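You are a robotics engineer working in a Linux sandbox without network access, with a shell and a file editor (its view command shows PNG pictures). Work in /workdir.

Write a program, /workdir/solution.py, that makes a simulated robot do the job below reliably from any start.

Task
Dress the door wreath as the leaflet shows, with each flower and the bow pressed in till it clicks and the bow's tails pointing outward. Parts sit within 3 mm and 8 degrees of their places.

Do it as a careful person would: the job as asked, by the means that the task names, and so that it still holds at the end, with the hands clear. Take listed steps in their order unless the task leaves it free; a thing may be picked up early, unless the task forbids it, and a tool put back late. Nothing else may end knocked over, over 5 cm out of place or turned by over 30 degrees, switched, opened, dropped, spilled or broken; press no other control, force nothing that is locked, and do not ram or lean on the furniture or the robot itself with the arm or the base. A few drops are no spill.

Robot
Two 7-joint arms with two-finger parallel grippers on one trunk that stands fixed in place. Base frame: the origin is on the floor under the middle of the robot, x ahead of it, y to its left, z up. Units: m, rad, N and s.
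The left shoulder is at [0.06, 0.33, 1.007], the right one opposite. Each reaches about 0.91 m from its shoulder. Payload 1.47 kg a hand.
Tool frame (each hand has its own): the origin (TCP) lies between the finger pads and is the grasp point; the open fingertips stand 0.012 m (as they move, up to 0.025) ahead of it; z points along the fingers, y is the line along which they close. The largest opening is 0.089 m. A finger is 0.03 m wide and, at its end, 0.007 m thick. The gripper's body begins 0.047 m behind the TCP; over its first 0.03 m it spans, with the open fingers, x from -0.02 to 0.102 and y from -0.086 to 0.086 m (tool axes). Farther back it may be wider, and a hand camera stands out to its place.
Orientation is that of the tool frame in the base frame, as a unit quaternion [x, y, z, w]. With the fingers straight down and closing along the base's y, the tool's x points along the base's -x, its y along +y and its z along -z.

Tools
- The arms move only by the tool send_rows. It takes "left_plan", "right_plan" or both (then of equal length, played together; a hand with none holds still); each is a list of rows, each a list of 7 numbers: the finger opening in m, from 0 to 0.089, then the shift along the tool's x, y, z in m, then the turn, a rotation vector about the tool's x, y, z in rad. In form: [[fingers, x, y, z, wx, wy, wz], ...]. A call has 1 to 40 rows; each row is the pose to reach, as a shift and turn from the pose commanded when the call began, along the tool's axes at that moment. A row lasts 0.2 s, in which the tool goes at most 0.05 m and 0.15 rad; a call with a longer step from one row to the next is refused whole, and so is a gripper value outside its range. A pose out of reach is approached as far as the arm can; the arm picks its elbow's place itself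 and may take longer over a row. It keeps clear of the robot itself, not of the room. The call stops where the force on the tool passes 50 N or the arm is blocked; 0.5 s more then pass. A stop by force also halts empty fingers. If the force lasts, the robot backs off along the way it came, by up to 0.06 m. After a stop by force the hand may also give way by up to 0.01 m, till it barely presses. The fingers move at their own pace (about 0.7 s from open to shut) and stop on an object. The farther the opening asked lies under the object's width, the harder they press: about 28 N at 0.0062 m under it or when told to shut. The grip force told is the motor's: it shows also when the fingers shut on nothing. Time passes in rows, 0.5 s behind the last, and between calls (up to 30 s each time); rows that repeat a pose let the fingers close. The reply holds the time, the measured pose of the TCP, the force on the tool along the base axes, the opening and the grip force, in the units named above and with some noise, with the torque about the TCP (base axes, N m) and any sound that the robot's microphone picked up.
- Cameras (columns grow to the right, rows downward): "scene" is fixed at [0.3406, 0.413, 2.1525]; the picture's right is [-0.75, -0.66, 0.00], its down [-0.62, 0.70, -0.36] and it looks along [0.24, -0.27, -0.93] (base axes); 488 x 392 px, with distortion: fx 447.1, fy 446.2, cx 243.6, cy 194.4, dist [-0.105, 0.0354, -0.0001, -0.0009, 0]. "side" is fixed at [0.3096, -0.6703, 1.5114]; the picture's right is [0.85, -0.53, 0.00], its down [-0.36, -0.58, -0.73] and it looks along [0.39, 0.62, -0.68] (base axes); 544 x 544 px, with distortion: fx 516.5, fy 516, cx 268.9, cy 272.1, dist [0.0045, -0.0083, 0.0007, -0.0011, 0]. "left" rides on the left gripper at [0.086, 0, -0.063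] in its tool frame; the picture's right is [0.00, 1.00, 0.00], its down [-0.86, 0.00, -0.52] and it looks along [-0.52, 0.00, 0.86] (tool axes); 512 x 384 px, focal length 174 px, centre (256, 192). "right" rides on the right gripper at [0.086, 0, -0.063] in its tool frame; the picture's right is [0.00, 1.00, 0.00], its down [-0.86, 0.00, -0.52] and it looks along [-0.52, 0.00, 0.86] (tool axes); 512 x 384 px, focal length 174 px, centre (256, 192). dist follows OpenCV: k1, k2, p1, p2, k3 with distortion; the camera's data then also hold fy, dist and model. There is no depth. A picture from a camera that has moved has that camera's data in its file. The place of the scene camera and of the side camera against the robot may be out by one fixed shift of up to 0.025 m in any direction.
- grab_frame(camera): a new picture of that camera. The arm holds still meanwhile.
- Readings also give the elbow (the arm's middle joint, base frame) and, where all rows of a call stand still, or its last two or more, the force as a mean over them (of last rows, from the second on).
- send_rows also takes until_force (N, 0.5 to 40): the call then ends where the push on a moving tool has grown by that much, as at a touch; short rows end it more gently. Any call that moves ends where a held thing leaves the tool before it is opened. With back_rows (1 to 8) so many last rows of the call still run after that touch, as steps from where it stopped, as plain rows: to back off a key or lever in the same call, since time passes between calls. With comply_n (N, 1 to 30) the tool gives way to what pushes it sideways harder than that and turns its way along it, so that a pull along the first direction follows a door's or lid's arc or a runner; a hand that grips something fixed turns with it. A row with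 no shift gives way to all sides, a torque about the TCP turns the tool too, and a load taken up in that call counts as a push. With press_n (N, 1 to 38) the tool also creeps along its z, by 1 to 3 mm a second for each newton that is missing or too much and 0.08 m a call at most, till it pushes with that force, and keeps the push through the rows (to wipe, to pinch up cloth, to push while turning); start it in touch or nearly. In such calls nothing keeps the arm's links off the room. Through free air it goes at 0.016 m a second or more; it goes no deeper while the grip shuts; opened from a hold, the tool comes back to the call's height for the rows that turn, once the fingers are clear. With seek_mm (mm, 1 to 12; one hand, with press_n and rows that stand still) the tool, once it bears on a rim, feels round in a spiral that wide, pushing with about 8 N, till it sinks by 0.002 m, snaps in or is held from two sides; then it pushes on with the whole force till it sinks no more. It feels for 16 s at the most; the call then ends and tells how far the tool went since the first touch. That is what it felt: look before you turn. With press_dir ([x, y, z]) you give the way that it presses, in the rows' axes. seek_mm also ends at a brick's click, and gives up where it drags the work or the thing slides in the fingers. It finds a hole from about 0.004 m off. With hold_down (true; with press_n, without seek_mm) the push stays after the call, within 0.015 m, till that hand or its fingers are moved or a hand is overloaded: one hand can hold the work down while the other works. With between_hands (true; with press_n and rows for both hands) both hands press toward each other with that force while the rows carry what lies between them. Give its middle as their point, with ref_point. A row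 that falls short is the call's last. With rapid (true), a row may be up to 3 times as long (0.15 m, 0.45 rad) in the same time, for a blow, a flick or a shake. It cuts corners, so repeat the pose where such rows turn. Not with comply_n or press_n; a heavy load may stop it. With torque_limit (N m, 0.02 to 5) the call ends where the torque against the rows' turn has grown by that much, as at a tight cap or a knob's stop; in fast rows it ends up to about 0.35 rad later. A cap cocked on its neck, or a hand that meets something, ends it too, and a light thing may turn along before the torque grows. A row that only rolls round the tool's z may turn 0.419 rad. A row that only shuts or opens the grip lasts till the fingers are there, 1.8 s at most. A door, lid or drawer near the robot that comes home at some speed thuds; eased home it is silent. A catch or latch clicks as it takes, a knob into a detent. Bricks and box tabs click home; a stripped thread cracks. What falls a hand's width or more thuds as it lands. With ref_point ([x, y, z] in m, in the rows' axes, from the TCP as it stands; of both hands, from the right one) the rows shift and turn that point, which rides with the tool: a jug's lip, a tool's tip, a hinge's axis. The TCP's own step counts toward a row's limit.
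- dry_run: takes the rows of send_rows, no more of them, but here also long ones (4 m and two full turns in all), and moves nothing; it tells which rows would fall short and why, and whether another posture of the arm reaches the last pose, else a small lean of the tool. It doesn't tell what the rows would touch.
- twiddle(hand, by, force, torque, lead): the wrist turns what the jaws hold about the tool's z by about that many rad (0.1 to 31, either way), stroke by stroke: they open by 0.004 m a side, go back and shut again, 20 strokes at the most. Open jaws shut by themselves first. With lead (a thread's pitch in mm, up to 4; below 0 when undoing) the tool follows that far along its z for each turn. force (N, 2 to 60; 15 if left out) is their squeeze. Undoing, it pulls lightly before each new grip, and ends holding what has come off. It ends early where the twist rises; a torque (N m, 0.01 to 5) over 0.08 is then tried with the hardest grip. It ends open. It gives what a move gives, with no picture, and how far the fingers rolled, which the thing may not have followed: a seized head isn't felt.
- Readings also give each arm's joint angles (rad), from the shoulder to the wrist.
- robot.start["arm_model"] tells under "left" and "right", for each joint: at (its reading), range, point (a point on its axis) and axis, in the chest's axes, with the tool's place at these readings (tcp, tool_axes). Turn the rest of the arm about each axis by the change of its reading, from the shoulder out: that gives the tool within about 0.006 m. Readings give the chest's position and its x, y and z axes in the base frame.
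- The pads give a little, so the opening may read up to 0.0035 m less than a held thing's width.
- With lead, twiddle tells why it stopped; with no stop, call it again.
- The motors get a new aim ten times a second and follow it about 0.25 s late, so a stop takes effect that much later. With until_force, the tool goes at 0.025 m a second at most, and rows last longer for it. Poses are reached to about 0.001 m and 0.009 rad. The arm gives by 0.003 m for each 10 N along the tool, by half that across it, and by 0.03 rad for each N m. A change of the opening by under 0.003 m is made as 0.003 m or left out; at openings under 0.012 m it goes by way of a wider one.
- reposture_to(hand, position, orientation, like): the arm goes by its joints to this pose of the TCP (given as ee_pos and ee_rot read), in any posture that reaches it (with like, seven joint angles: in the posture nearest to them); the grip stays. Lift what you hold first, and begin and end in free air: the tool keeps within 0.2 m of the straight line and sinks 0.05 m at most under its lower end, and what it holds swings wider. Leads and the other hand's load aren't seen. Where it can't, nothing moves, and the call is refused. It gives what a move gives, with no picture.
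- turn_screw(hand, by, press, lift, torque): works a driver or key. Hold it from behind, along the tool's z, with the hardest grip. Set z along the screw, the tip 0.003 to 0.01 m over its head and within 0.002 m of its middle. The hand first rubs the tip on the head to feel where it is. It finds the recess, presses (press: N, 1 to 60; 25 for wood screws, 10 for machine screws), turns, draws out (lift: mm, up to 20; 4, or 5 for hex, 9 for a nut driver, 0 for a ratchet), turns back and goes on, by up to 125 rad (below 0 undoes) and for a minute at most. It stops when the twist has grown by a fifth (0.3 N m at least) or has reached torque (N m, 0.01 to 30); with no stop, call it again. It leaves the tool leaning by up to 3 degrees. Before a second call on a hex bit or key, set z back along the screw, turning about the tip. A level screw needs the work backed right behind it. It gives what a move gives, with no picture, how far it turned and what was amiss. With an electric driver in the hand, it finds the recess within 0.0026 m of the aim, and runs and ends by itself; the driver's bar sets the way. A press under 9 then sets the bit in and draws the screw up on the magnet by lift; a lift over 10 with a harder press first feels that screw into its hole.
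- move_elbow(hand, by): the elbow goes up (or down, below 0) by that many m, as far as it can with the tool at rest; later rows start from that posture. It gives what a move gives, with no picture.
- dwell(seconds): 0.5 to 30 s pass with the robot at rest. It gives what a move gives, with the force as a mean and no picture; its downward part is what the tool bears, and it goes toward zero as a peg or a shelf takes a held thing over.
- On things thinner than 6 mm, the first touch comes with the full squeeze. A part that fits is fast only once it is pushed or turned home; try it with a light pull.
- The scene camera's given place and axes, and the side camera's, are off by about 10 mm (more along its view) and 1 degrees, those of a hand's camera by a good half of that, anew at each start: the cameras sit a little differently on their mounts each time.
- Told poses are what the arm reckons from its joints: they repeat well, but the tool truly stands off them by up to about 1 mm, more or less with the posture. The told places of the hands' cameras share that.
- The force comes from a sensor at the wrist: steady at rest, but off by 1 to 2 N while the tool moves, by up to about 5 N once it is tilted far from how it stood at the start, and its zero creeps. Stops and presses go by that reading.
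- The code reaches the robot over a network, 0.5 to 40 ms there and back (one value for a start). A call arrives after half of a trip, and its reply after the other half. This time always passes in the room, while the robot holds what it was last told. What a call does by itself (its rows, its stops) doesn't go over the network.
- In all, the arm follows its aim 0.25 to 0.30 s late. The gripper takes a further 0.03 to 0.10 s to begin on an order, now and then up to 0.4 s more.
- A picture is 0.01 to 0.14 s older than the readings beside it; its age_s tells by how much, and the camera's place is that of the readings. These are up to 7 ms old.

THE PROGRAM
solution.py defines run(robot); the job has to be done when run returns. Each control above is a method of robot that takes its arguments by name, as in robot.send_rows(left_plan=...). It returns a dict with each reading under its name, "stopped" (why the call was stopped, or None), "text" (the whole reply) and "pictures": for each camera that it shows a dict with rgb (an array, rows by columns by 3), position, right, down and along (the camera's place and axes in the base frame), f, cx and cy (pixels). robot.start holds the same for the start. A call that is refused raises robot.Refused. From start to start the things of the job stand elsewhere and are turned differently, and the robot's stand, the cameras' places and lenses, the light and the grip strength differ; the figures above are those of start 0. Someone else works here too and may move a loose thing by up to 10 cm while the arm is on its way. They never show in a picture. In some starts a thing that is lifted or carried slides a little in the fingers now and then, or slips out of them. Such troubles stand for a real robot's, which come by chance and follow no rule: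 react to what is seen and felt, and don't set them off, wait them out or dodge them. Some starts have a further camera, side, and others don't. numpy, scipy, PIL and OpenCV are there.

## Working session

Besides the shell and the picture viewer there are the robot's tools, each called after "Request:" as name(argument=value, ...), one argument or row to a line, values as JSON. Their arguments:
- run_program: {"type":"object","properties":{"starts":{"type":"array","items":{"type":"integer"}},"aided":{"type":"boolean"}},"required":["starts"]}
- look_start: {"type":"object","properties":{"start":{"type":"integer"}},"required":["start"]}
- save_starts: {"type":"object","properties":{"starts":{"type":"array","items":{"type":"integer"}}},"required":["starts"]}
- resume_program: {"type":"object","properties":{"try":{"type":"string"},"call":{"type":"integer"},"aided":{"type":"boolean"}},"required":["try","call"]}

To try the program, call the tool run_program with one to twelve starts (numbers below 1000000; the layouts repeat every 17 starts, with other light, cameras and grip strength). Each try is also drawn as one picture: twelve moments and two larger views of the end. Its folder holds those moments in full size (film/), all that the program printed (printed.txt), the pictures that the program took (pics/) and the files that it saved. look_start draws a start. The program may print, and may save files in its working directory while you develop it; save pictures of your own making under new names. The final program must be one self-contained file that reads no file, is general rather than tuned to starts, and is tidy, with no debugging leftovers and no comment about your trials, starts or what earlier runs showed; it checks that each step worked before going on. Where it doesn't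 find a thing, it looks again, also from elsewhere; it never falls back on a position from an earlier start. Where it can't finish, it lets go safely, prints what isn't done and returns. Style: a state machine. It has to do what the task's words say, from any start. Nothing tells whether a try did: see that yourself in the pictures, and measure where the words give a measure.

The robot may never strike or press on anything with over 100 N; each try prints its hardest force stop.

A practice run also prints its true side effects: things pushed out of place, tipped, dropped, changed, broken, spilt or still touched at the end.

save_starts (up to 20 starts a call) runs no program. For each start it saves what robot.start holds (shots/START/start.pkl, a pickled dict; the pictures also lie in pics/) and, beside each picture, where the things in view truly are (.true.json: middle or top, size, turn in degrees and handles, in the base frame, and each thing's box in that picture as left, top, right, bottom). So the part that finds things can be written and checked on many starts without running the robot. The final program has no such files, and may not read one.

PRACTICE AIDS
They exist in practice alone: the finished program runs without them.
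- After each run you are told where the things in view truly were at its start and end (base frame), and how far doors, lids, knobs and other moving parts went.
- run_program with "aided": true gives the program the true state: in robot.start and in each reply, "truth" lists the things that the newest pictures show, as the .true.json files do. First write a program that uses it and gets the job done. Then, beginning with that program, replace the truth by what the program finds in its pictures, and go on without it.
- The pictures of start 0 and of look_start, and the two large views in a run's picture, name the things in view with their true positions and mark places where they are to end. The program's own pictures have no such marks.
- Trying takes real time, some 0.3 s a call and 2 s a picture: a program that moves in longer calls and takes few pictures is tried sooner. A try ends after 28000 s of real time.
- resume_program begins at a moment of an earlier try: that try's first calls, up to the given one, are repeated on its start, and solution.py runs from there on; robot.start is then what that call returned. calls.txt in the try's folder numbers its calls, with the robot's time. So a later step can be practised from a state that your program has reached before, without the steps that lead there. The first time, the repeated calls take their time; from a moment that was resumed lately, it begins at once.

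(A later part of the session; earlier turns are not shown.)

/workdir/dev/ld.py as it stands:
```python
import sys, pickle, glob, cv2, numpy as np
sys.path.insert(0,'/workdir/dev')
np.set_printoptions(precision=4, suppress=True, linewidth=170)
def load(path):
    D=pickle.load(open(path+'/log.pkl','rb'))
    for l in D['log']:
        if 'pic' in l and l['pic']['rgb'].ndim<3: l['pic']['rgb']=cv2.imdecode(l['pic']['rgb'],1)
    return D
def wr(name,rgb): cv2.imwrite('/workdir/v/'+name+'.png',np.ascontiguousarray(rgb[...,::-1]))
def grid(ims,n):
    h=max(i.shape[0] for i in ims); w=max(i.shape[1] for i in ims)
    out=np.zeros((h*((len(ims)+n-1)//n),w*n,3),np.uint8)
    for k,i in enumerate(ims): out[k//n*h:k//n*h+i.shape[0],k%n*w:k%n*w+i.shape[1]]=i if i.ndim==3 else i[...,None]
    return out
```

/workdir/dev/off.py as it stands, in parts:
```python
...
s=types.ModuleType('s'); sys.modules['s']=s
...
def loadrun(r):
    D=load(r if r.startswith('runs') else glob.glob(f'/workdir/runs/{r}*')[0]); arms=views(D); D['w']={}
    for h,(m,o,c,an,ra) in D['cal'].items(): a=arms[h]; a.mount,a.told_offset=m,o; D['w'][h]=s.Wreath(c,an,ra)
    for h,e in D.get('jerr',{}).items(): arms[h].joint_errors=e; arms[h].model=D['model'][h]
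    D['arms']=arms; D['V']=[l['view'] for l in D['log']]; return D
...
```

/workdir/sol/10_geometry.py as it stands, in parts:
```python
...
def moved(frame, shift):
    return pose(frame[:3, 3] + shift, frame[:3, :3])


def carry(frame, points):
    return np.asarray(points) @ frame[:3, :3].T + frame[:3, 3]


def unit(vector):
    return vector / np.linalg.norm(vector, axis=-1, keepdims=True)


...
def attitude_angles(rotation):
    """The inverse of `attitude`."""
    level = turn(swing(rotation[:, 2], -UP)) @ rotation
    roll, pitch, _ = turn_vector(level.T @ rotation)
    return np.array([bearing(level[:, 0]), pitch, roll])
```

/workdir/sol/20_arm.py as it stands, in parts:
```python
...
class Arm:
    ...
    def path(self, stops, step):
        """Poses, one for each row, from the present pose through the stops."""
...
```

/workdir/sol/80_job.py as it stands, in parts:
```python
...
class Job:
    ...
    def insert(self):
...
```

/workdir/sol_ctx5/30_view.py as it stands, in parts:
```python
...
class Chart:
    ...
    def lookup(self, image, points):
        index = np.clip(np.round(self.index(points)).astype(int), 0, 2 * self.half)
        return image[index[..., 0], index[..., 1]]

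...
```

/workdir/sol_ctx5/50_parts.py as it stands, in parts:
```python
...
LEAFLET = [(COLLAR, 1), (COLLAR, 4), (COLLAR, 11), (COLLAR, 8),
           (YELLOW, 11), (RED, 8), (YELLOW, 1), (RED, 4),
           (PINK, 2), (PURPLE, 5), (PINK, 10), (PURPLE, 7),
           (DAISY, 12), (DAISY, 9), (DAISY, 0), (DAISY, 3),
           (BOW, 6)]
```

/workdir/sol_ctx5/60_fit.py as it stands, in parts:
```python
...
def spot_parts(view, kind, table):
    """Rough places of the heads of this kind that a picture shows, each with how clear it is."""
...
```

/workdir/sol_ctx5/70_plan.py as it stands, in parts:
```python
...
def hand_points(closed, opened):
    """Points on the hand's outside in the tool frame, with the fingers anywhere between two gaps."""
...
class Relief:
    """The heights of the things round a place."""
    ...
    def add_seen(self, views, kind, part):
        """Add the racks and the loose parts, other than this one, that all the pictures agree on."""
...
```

View /workdir/v/a.png

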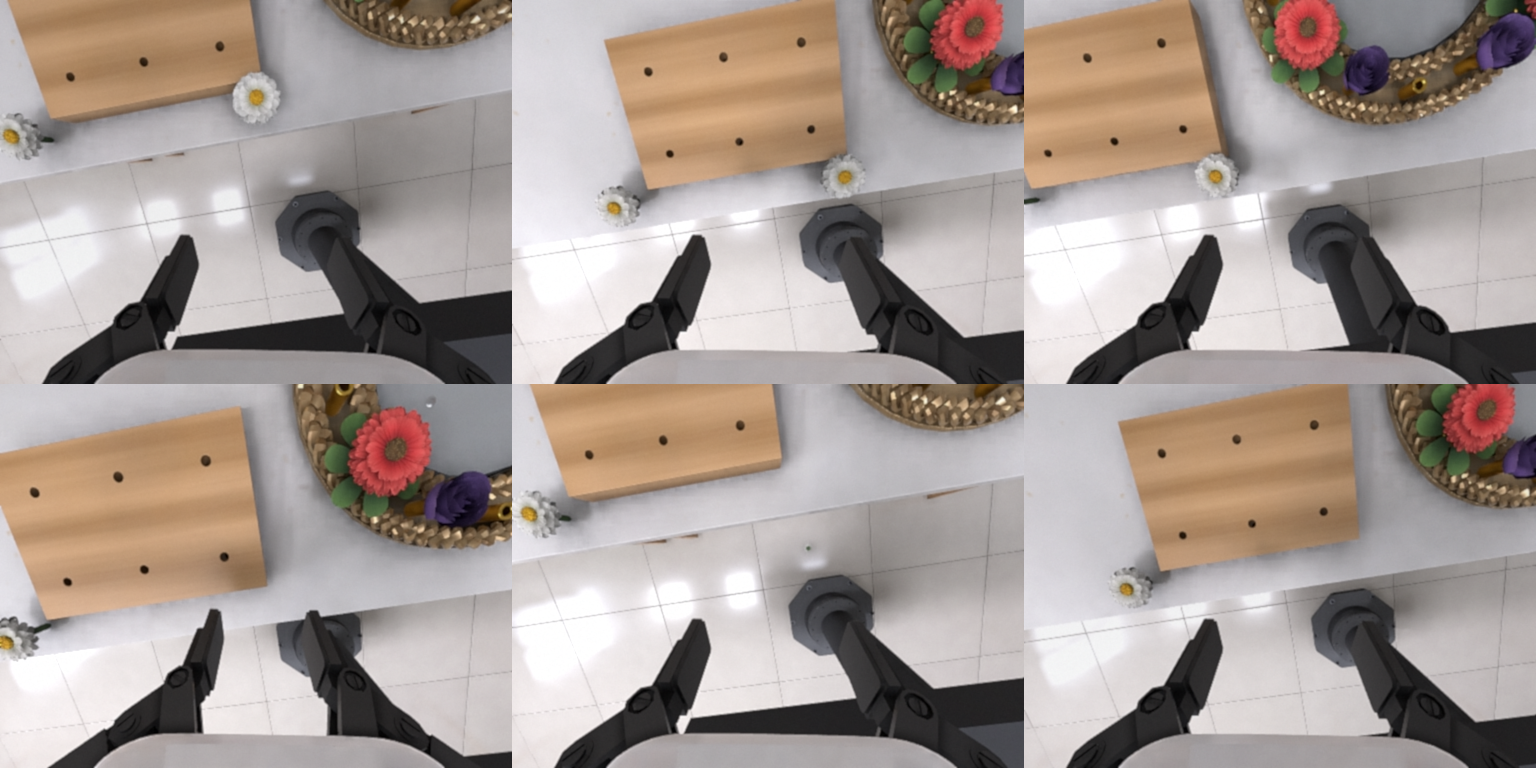

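```bash
cd /workdir && cat > dev/v27.py <<'E'
# things that moved while not held
import sys,glob,pickle,numpy as np
for r in sorted(sum([glob.glob(f'/workdir/runs/{p}*') for p in sys.argv[1:]],[])):
    D=pickle.load(open(r+'/log.pkl','rb')); last={}; prev=None
    for n,l in enumerate(D['log']):
        for t in l['truth'] or []:
            k=t.get('id') or t['name']; c=np.array(t['centre'])
        if l['tag']=='pick' and prev is not None and prev['tag']=='inspect':
            for a,b in zip(prev['truth'],l['truth']):
                if a['name']==b['name'] and np.linalg.norm(np.subtract(a['centre'],b['centre']))>0.004 and len(prev['truth'])==len(l['truth']):
                    print(r[-11:],round(l['time']),l['kind'],'|',a['name'],a['centre'],a['tilt'],a['yaw'],'->',b['centre'],b['tilt'],b['yaw'],'tool',l['tool'][:3,3].round(3))
        prev=l
E
python dev/v27.py 025 022 016; python - <<'E'
import sys; sys.path.insert(0,'dev')
from off import *
D=loadrun('025_start47')
ims=[]
for n,l in enumerate(D['log']):
    if 1486<l['time']<1585:
        print(n,l['tag'],l['side'],l['time'],l['tool'][:3,3].round(3),np.degrees(s.attitude_angles(l['tool'][:3,:3])).round(),l['gap'],[ (t['centre'],t['tilt']) for t in l['truth'] if 'bow' in t['name']]); ims.append(l['pic']['rgb'])
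wr('a',grid([ims[i] for i in (3,5,7,9,10,11)],3))
E
grep -A24 "^\[1486\]" runs/025_start47/printed.txt | cut -c1-200
```

```text
016_start20 202 bow | blue ribbon bow [0.604, -0.447, 0.759] 0 -44.0 -> [0.598, -0.381, 0.754] 46 -40.0 tool [ 0.612 -0.437  0.828]
025_start35 391 collar | leaf collar [0.729, -0.169, 0.745] 0 -3.0 -> [0.776, -0.093, 0.745] 0 -3.0 tool [ 0.729 -0.169  0.804]
025_start41 603 yellow gerbera | yellow paper gerbera [0.637, 0.469, 0.758] 0 106.0 -> [0.681, 0.511, 0.754] 46 109.0 tool [0.636 0.465 0.817]
025_start44 1397 daisy | white paper daisy [0.509, 0.253, 0.758] 0 -39.0 -> [0.393, 0.076, 0.018] 180 29.0 tool [0.504 0.253 0.819]
025_start48 332 collar | leaf collar [0.914, -0.298, 0.745] 0 45.0 -> [0.932, -0.211, 0.745] 0 45.0 tool [ 0.906 -0.297  0.807]
221 inspect right 1494.6 [ 0.644 -0.518  0.849] [-18.  26.   0.] 0.0887 [([0.755, -0.555, 0.759], 0)]
222 inspect right 1496.6 [ 0.73  -0.473  0.849] [-18.  26.  -0.] 0.0887 [([0.755, -0.555, 0.759], 0)]
223 inspect right 1498.9 [ 0.688 -0.605  0.849] [-18.  26.  -0.] 0.0887 [([0.755, -0.555, 0.759], 0)]
224 pick right 1505.5 [ 0.765 -0.556  0.821] [-4. 10.  0.] 0.0739 [([0.755, -0.555, 0.759], 0)]
225 inspect right 1521.0 [ 0.622 -0.474  0.848] [-14.  20.   0.] 0.0883 [([0.674, -0.551, 0.759], 180)]
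226 inspect right 1522.7 [ 0.646 -0.461  0.849] [-19.  20.   0.] 0.0883 [([0.674, -0.551, 0.759], 180)]
227 inspect right 1524.9 [ 0.599 -0.595  0.85 ] [-19.  20.  -0.] 0.0883 [([0.674, -0.551, 0.759], 180)]
228 pick right 1532.4 [ 0.655 -0.545  0.799] [-16.  60.  -0.] 0.0735 [([0.674, -0.551, 0.759], 180)]
229 inspect right 1571.2 [ 0.551 -0.114  0.849] [24. 20.  0.] 0.0887 [([0.667, -0.098, 0.768], 180)]
230 inspect right 1573.1 [ 0.593 -0.055  0.85 ] [20. 20.  0.] 0.0887 [([0.667, -0.098, 0.768], 180)]
231 inspect right 1575.3 [ 0.641 -0.186  0.849] [20. 20.  0.] 0.0887 [([0.667, -0.098, 0.768], 180)]
232 inspect right 1582.9 [ 0.555 -0.148  0.849] [20. 20. -0.] 0.0887 [([0.667, -0.098, 0.768], 180)]
[1486] == bow 6
  [1486] inspect l
   fit #221 q0.93 at [ 0.755 -0.555  0.759] tilt 0 | err [-0.3  0.2  0.4] true tilt 0 yawerr -0.2
  [1499] pick r
   feel 2.0 False [-4 10  0] left [-0.4 -0.2 -0.7] dF [0.  0.3 0.1] 
   grip True w0.0595 asked 0.0559 gap 0.0587 f 10.1
  [1514] measure r
   STOP [1516] stopped in row 4 (right hand): the held thing left the tool; the commanded pose is now the measured one
bow, measure: stopped in row 4 (right hand): the held thing left the tool; the commanded pose is now the measured one
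  [1516] recover r
  [1518] inspect r
   fit #225 q0.86 at [ 0.675 -0.551  0.759] tilt 179 | err [0.9 0.1 0.1] true tilt 180 yawerr 179.8
  [1525] pick r
   feel 2.0 False [-16  60   0] left [-0.6 -0.5  0. ] dF [0.3 0.1 0. ] 
   grip True w0.0595 asked 0.0559 gap 0.0587 f 10.3
  [1541] stage r
   reposture right False [ 0.64 -0.06  0.95] [ 90 -30  -5] [-1.7  0.6  1.4  2.2 -2.4  0.3  1.9]
   reposture right True [ 0.45 -0.4   0.98] [ 0 20  0] [-2.1  0.9  2.1  2.5 -1.1  0.9  0.7]
   unwind right [-1.7  0.6  1.4  2.2 -2.4  0.3  1.9] [-2.2  0.9  2.2  2.5 -0.9  1.   0.5]
   feel 2.0 True [ 90 -30  -5] left [ 0.1 -0.4  2.9] dF [0.3 0.3 0.4] 
  [1566] inspect r
   fit #229 q0.82 at [ 0.667 -0.097  0.768] tilt 178 | err [0.2 0.7 0.3] true tilt 180 yawerr 179.9
  [1575] pick r
bow, pick: there is no way to take it
  [1575] recover r
```

View /workdir/v/a.png

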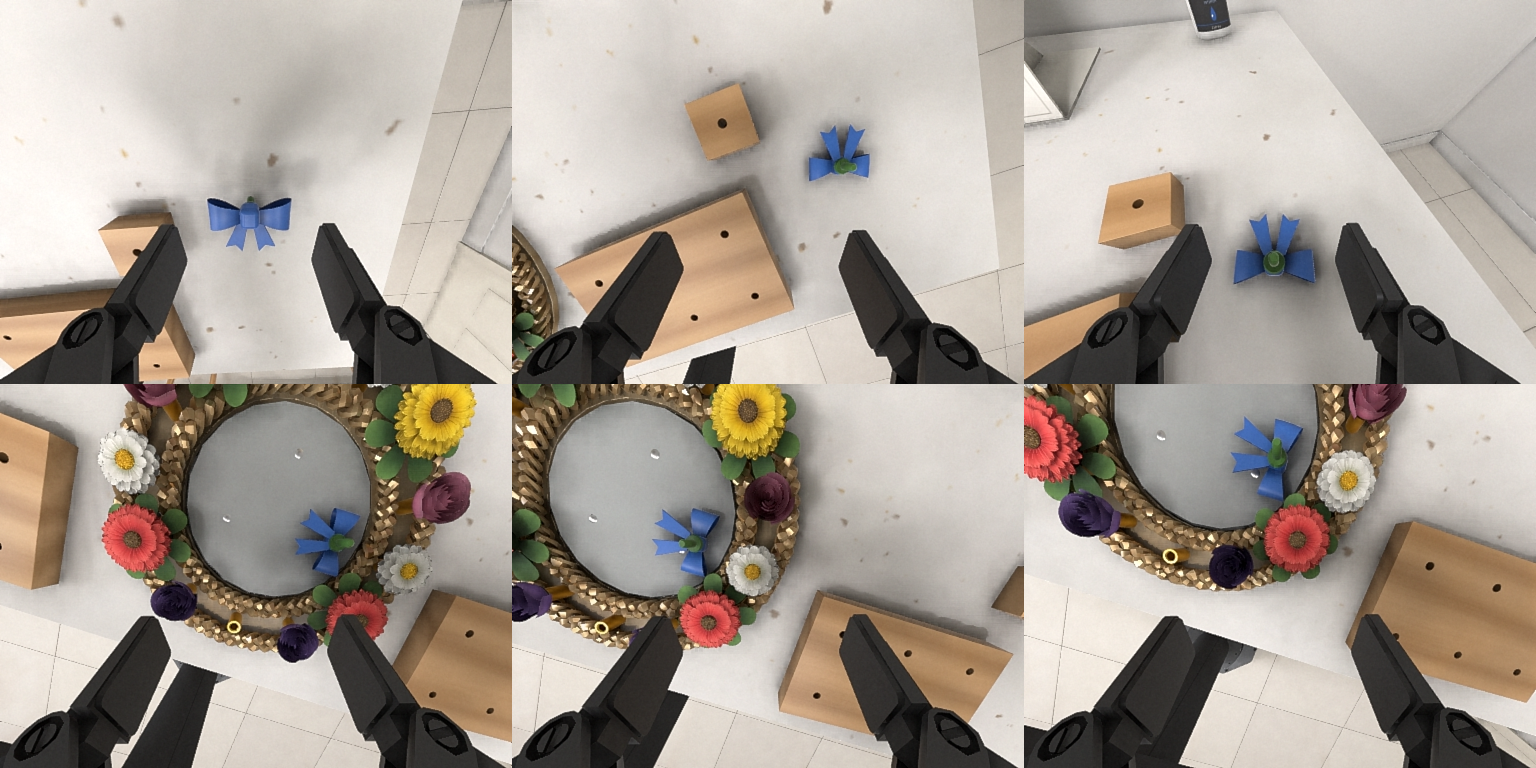

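```bash
cd /workdir
python - <<'E'
import sys; sys.path.insert(0,'dev')
from off import *
D=loadrun('025_start44')
ims=[D['log'][n]['pic']['rgb'] for n in (129,130,131,132)]
wr('a',grid(ims,2))
f=[f for f in D['fits'] if f['what']=='rest' and f['views'][0]==129][0]
W=D['w']['left']; placed=s.LEAFLET[:9]
R=s.Relief(f['part'][:3,3],W,placed); R.add_seen([D['V'][n] for n in f['views']],s.PURPLE,f['part'])
T=D['log'][132]['tool']; g=s.moved(T,-0.035*s.unit(s.UP-T[:3,1]*T[2,1]))
P=s.hand_points(0.0352,0.049); w=s.carry(g,P); c=w[:,2]-R.chart.lookup(R.heights,w); o=np.argsort(c)[:8]
print(np.c_[P[o],w[o],c[o]].round(4)); print(f['part'].round(3))
print([ (t['name'],t['centre']) for t in D['log'][132]['truth']])
for n in range(300,312):
    l=D['log'][n]; print(n,l['tag'],[(p.round(3),round(float(c),2)) for p,c in s.spot_parts(l['view'],s.DAISY,W.table)])
E
```

```text
[[-0.014  -0.0315  0.0235  0.7197  0.2845  0.7396  0.0008]
 [-0.015  -0.0315  0.0205  0.7199  0.2876  0.7406  0.0017]
 [-0.014   0.0265  0.0235  0.6659  0.2813  0.7611  0.0023]
 [-0.011  -0.0315  0.0245  0.7205  0.282   0.7413  0.0025]
 [-0.014  -0.0265  0.0235  0.715   0.2843  0.7415  0.0026]
 [-0.015  -0.0365  0.0155  0.7254  0.2919  0.7415  0.0027]
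 [-0.015   0.0265  0.0205  0.6661  0.2843  0.7621  0.0033]
 [-0.015  -0.0265  0.0205  0.7152  0.2873  0.7424  0.0036]]
[[ 0.193 -0.952  0.238  0.685]
 [ 0.473  0.302  0.827  0.255]
 [-0.86  -0.047  0.509  0.739]
 [ 0.     0.     0.     1.   ]]
[('leaf collar', [0.611, 0.149, 0.766]), ('leaf collar', [0.77, 0.131, 0.766]), ('leaf collar', [0.612, -0.049, 0.766]), ('leaf collar', [0.77, -0.029, 0.766]), ('blue ribbon bow', [0.723, -0.355, 0.763]), ('purple paper rose', [0.909, -0.354, 0.752]), ('red paper gerbera', [0.611, 0.149, 0.77]), ('white paper daisy', [0.516, 0.487, 0.758]), ('pink paper rose', [0.598, -0.417, 0.752]), ('yellow paper gerbera', [0.77, -0.029, 0.77]), ('white paper daisy', [0.509, 0.253, 0.758]), ('white paper daisy', [0.725, -0.472, 0.758]), ('yellow paper gerbera', [0.769, 0.13, 0.77]), ('pink paper rose', [0.722, 0.163, 0.77]), ('white paper daisy', [0.549, -0.173, 0.762]), ('red paper gerbera', [0.612, -0.048, 0.77])]
300 search [(array([ 0.674, -0.057,  0.765]), 0.87)]
301 search [(array([ 0.668, -0.07 ,  0.765]), 0.3), (array([0.804, 0.026, 0.765]), 0.82), (array([0.804, 0.088, 0.765]), 0.8)]
302 search []
303 search []
304 search [(array([0.666, 0.17 , 0.765]), 0.24), (array([ 0.674, -0.088,  0.765]), 0.88)]
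305 search [(array([0.56 , 0.049, 0.765]), 0.28), (array([ 0.664, -0.077,  0.765]), 0.74), (array([0.802, 0.083, 0.765]), 0.81), (array([0.804, 0.021, 0.765]), 0.77)]
306 inspect []
307 inspect [(array([0.78 , 0.155, 0.765]), 0.27)]
308 inspect [(array([0.56 , 0.049, 0.765]), 0.24)]
309 inspect []
310 inspect []
311 inspect [(array([ 0.668, -0.088,  0.765]), 0.95)]
```

View /workdir/v/a.png

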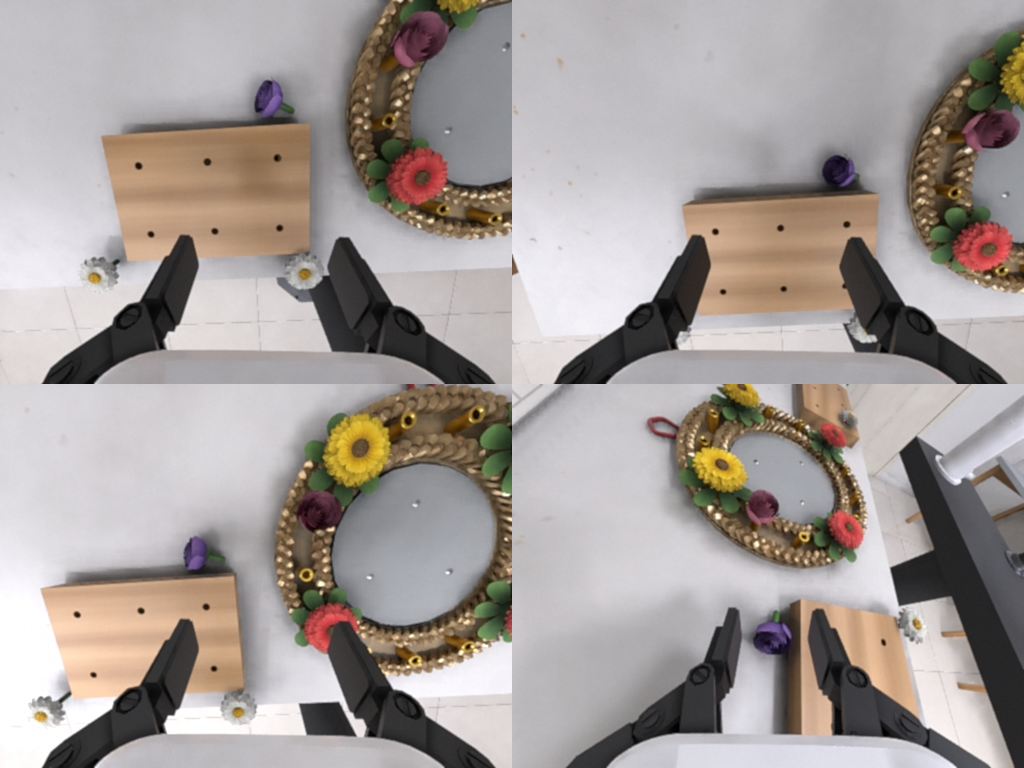

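```bash
cd /workdir && wc -l sol/*.py && cat sol/00_head.py sol/10_geometry.py sol/20_arm.py
```

```text
   22 sol/00_head.py
   68 sol/10_geometry.py
  240 sol/20_arm.py
  112 sol/30_view.py
  124 sol/40_wreath.py
   99 sol/50_parts.py
  231 sol/60_fit.py
  212 sol/70_plan.py
  522 sol/80_job.py
 1630 total
"""Dress the door wreath as the leaflet shows.

Both hand cameras are first calibrated on the wreath's sockets.  Each part is then found,
picked, measured in the fingers by the other hand's camera, set on its socket, pressed home
and checked.  Poses are 4 x 4 matrices in the base frame; units are m, rad and N.
"""
from dataclasses import dataclass, replace
from enum import Enum, auto
from itertools import product

import cv2
import numpy as np
from scipy.optimize import least_squares
from scipy.spatial.transform import Rotation

rad = np.radians
UP = np.array([0.0, 0.0, 1.0])


class Trouble(Exception):
    """A step did not work out."""


# ---------------------------------------------------------------------------- geometry

def turn(vector):
    return cv2.Rodrigues(np.array(vector, float))[0]


def turn_vector(matrix):
    return Rotation.from_matrix(matrix).as_rotvec()


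def pose(position=(0, 0, 0), rotation=np.eye(3)):
    result = np.eye(4)
    result[:3, :3], result[:3, 3] = rotation, position
    return result


def moved(frame, shift):
    return pose(frame[:3, 3] + shift, frame[:3, :3])


def carry(frame, points):
    return np.asarray(points) @ frame[:3, :3].T + frame[:3, 3]


def unit(vector):
    return vector / np.linalg.norm(vector, axis=-1, keepdims=True)


def heading(angle):
    return np.stack([np.cos(angle), np.sin(angle), np.zeros_like(angle)], -1)


def bearing(vector):
    return np.arctan2(vector[..., 1], vector[..., 0])


def apart(one, other):
    """The level distance between two points."""
    return np.linalg.norm((one - other)[:2])


def wrapped(angle):
    return (angle + np.pi) % (2 * np.pi) - np.pi


def swing(start, end):
    """The shortest turn, as a vector, that takes one direction to another."""
    axis = np.cross(start, end)
    size = np.linalg.norm(axis)
    return axis / size * np.arctan2(size, start @ end) if size > 1e-9 else np.zeros(3)


def tilt(frame):
    return np.arccos(np.clip(frame[2, 2], -1, 1))


def attitude(twist, pitch=0.0, roll=0.0):
    """Tool axes: fingers down with the camera toward `twist`, then pitched camera-up."""
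    return turn(UP * twist) @ np.diag([1.0, -1.0, -1.0]) @ turn([roll, pitch, 0.0])


def attitude_angles(rotation):
    """The inverse of `attitude`."""
    level = turn(swing(rotation[:, 2], -UP)) @ rotation
    roll, pitch, _ = turn_vector(level.T @ rotation)
    return np.array([bearing(level[:, 0]), pitch, roll])


# ---------------------------------------------------------------------------- arms

OPEN = 0.089
CAMERA_MOUNT = pose([0.086, 0.0, -0.063], turn([0, -rad(31.1), 0]) @ turn([0, 0, rad(90)]))
CAMERA_AIM = unit(np.array([-0.4, 0.0, 0.92]))      # a line of sight that the fingers leave free
ARM_LENGTH, WRIST_TO_TCP, WRIST_OFFSET = 0.6488, 0.2468, 0.076
TWIST_RANGE = rad(145)
TRAVEL_HEIGHT, SWING_HEIGHT = 0.875, 0.95
# Joint angles with the elbow up and out; the shoulder can do this in two ways.
EASY_POSTURES = np.array([[-2.24, 0.9, 2.2, 2.53, -0.87, 1.0, 0.46], [0.84, -0.85, -0.91, 2.53, -0.8, 0.96, 0.41]])


def fingertip(gap):
    """How far the fingertips stand ahead of the TCP at this opening."""
    return np.interp(gap, [0, 0.02, 0.035, 0.045, 0.055, 0.07, OPEN],
                     [0.0244, 0.0252, 0.0245, 0.0234, 0.022, 0.0187, 0.0121])


class Link:
    """The connection to the robot, with its newest readings."""

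    def __init__(self, robot):
        self.robot, self.reading = robot, robot.start
        self.clicks = 0

    def send(self, **order):
        try:
            self.reading = self.robot.send_rows(**order)
        except self.robot.Refused as refusal:
            raise Trouble(f"a move was refused: {refusal}")
        self.clicks += "snap" in self.reading["text"]
        return self.reading


class Arm:
    def __init__(self, link, side):
        self.link, self.side = link, side
        self.sign = 1 if side == "left" else -1
        self.shoulder = np.array([0.06, 0.33 * self.sign, 1.007])
        self.parking = pose([0.45, 0.40 * self.sign, 0.98], attitude(0, rad(20)))
        self.asked_gap = OPEN
        self.mount = CAMERA_MOUNT
        self.joint_errors = np.zeros(7)     # how far the joints truly stand off their readings
        self.told_offset = np.zeros(3)      # from the tool's place as pictures tell it to its readings
        self.model = {name: np.array(value) for name, value in link.robot.start["arm_model"][side].items()}
        self.roll_sign = np.sign(-self.model["axis"][6] @ self.model["tool_axes"][2])

    def read(self, name):
        return self.link.reading[f"{self.side}_{name}"]

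    @property
    def pose(self):
        told = pose(self.read("ee_pos"), Rotation.from_quat(self.read("ee_rot")).as_matrix())
        return self.corrected(told, self.joints)

    @property
    def gap(self):
        return self.read("finger_gap")

    @property
    def grip_force(self):
        return self.read("grasp_force")

    @property
    def joints(self):
        return np.array(self.read("joint angles"))

    @property
    def wrist_flipped(self):
        forearm_roll, wrist_bend = self.joints[4:6]
        return wrist_bend < 0 or abs(forearm_roll) > 2.7

    def pose_at(self, joints):
        frame, model = pose(self.shoulder[2] * UP), self.model
        for point, axis, angle in zip(model["point"], model["axis"], joints - model["at"]):
            frame = frame @ pose(point, turn(angle * unit(axis))) @ pose(-point)
        return frame @ pose(model["tcp"], model["tool_axes"].T)

    def corrected(self, told, joints):
        """The tool's true pose, for one that the robot reckons from these readings of the joints."""
        return self.pose_at(joints + self.joint_errors) @ np.linalg.inv(self.pose_at(joints)) @ told

    def azimuth(self, point):
        return bearing(point - self.shoulder)

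    def slack(self, position, direction):
        """Spare reach with the TCP at `position` and the fingers along `direction`."""
        span = position - WRIST_TO_TCP * direction - self.shoulder
        along = np.sum(span * direction, -1)
        across = np.linalg.norm(span - along[..., None] * direction, axis=-1)
        return ARM_LENGTH - np.hypot(along, across - WRIST_OFFSET)

    def coordinates(self, frame, wrist_roll=0.0):
        """Position, twist, pitch and roll; the twist lies on the turn that the wrist allows."""
        angles = attitude_angles(frame[:3, :3])
        middle = self.azimuth(frame[:3, 3]) + wrist_roll
        angles[0] = middle + wrapped(angles[0] - middle)
        return np.r_[frame[:3, 3], angles]

    def path(self, stops, step):
        """Poses, one for each row, from the present pose through the stops."""
        here = self.coordinates(self.pose, np.clip(self.roll_sign * self.joints[6], -0.5, 0.5))
        poses = []
        for stop in stops:
            there = self.coordinates(stop)
            change = there - here
            rows = max(np.linalg.norm(change[:3]) / step, np.linalg.norm(change[3:]) / 0.12)
            if rows < 0.03 and stop is not stops[-1]:
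                continue
            for share in np.linspace(0, 1, int(rows) + 2)[1:]:
                point = here + share * change
                poses.append(pose(point[:3], attitude(*point[3:])))
            here = there
        return poses

    def rows(self, poses):
        steps = np.linalg.inv(self.pose) @ np.array(poses)
        return [[self.asked_gap, *s[:3, 3].tolist(), *turn_vector(s[:3, :3]).tolist()] for s in steps]

    def send(self, rows, **options):
        return self.link.send(**{f"{self.side}_plan": rows}, **options)

    def can_follow(self, *stops):
        poses = self.path(stops, 0.1)
        kept = np.unique(np.linspace(0, len(poses) - 1, 40).round().astype(int))
        try:
            reply = self.link.robot.dry_run(**{f"{self.side}_plan": self.rows([poses[k] for k in kept])})
        except self.link.robot.Refused:
            return False
        return "every row is in reach" in reply["text"]

    def miss(self, goal):
        """How far the tool is from a pose, with turns counted at a lever of 0.05 m."""
        error = np.linalg.inv(goal) @ self.pose
        return np.linalg.norm(np.r_[error[:3, 3], 0.05 * turn_vector(error[:3, :3])])

    def move(self, *stops, step=0.04, within=0.003):
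        """Go through free air; a stop on the way or a missed goal is a trouble."""
        goal = stops[-1]
        for _ in range(3):
            poses = self.path(stops, step) + [goal] * 2
            for first in range(0, len(poses), 20):
                stretch = poses[first:first + 20]
                reply = self.send(self.rows(stretch))
                if reply["stopped"]:
                    raise Trouble(reply["stopped"])
                if self.miss(stretch[-1]) > 0.01:
                    break
            if not within < self.miss(goal) < 0.03:
                break
            stops = [goal]
        if self.miss(goal) > max(within, 0.0015):
            raise Trouble(f"the {self.side} arm fell short")

    def reposture(self, goal, like):
        """Go to a pose by the joints, in a posture like the one given; tell whether it went."""
        try:
            self.link.reading = self.link.robot.reposture_to(
                hand=self.side, position=goal[:3, 3].tolist(), like=like.tolist(),
                orientation=Rotation.from_matrix(goal[:3, :3]).as_quat().tolist())
        except self.link.robot.Refused:
            return False
        return self.miss(goal) < 0.01

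    def unwind(self):
        """Go to an easy posture in small steps of the joints, which a loaded hand can also take."""
        easy = min(EASY_POSTURES, key=lambda posture: np.abs(posture - self.joints).sum())
        for joints in np.linspace(self.joints, easy, int(np.abs(easy - self.joints).max() / 0.3) + 2)[1:]:
            self.reposture(self.raised(self.pose_at(joints), SWING_HEIGHT, -np.inf), joints)

    def feel(self, goal, force=2.0, step=0.004):
        """Go straight to a pose until something is touched; tell whether it was."""
        poses = self.path([goal], step)
        return bool(self.send(self.rows(poses[:40]), until_force=force)["stopped"])

    def set_gap(self, gap):
        self.asked_gap = float(np.clip(gap, 0, OPEN))
        return self.send([[self.asked_gap, 0, 0, 0, 0, 0, 0]] * 3)

    def grip(self, hold):
        """Close in small steps, so as not to crush the part; tell whether it is held."""
        for under in np.arange(-0.0026, 0.008, 0.0031):
            self.set_gap(hold.width - under)
            if self.grip_force > hold.force:
                return under > -0.002
        return False

    def holds(self):
        return self.grip_force > 1.5 and self.asked_gap > 0

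    def within_reach(self, frame, spare=0.012):
        """The pose, drawn toward the shoulder as far as needed."""
        while self.slack(frame[:3, 3], frame[:3, 2]) < spare:
            frame = moved(frame, -0.005 * heading(self.azimuth(frame[:3, 3])))
        return frame

    def raised(self, frame, height, spare=0.004):
        return self.within_reach(moved(frame, UP * max(0.0, height - frame[2, 3])), spare)

    def get_to(self, goal, *ahead, within=0.003):
        """Go to a pose over the things on the table, in a posture that also reaches `ahead`.

        Tells whether the arm found a way.
        """
        def straight():
            stops = [self.raised(self.pose, TRAVEL_HEIGHT), self.raised(goal, TRAVEL_HEIGHT), goal]
            if not self.can_follow(*stops, *ahead):
                return False
            self.move(*stops, within=within)
            return True

        if not self.wrist_flipped and straight():
            return True
        backed = moved(self.pose, -0.04 * heading(self.azimuth(self.pose[:3, 3])))
        self.move(self.raised(backed, SWING_HEIGHT, 0.04), within=np.inf)
        if self.pose[2, 3] > TRAVEL_HEIGHT:
            if self.reposture(self.raised(goal, SWING_HEIGHT, 0.02), EASY_POSTURES[0]) and straight():
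                return True
            self.unwind()
        return straight()

    def travel(self, goal, within=0.003):
        if not self.get_to(goal, within=within):
            raise Trouble(f"the {self.side} arm cannot reach there")

    def park(self):
        if self.miss(self.parking) > 0.03:
            self.travel(self.parking, within=0.02)

    def viewpoint(self, target, distance, rotation, floor):
        """A pose no lower than `floor` from which the hand camera sees the target."""
        position = target - rotation @ (distance * CAMERA_AIM + CAMERA_MOUNT[:3, 3])
        position[2] = max(position[2], floor)
        return self.within_reach(pose(position, rotation))

    def look(self):
        picture = self.link.robot.grab_frame(camera=self.side)["pictures"][self.side]
        return View(picture, self)
```

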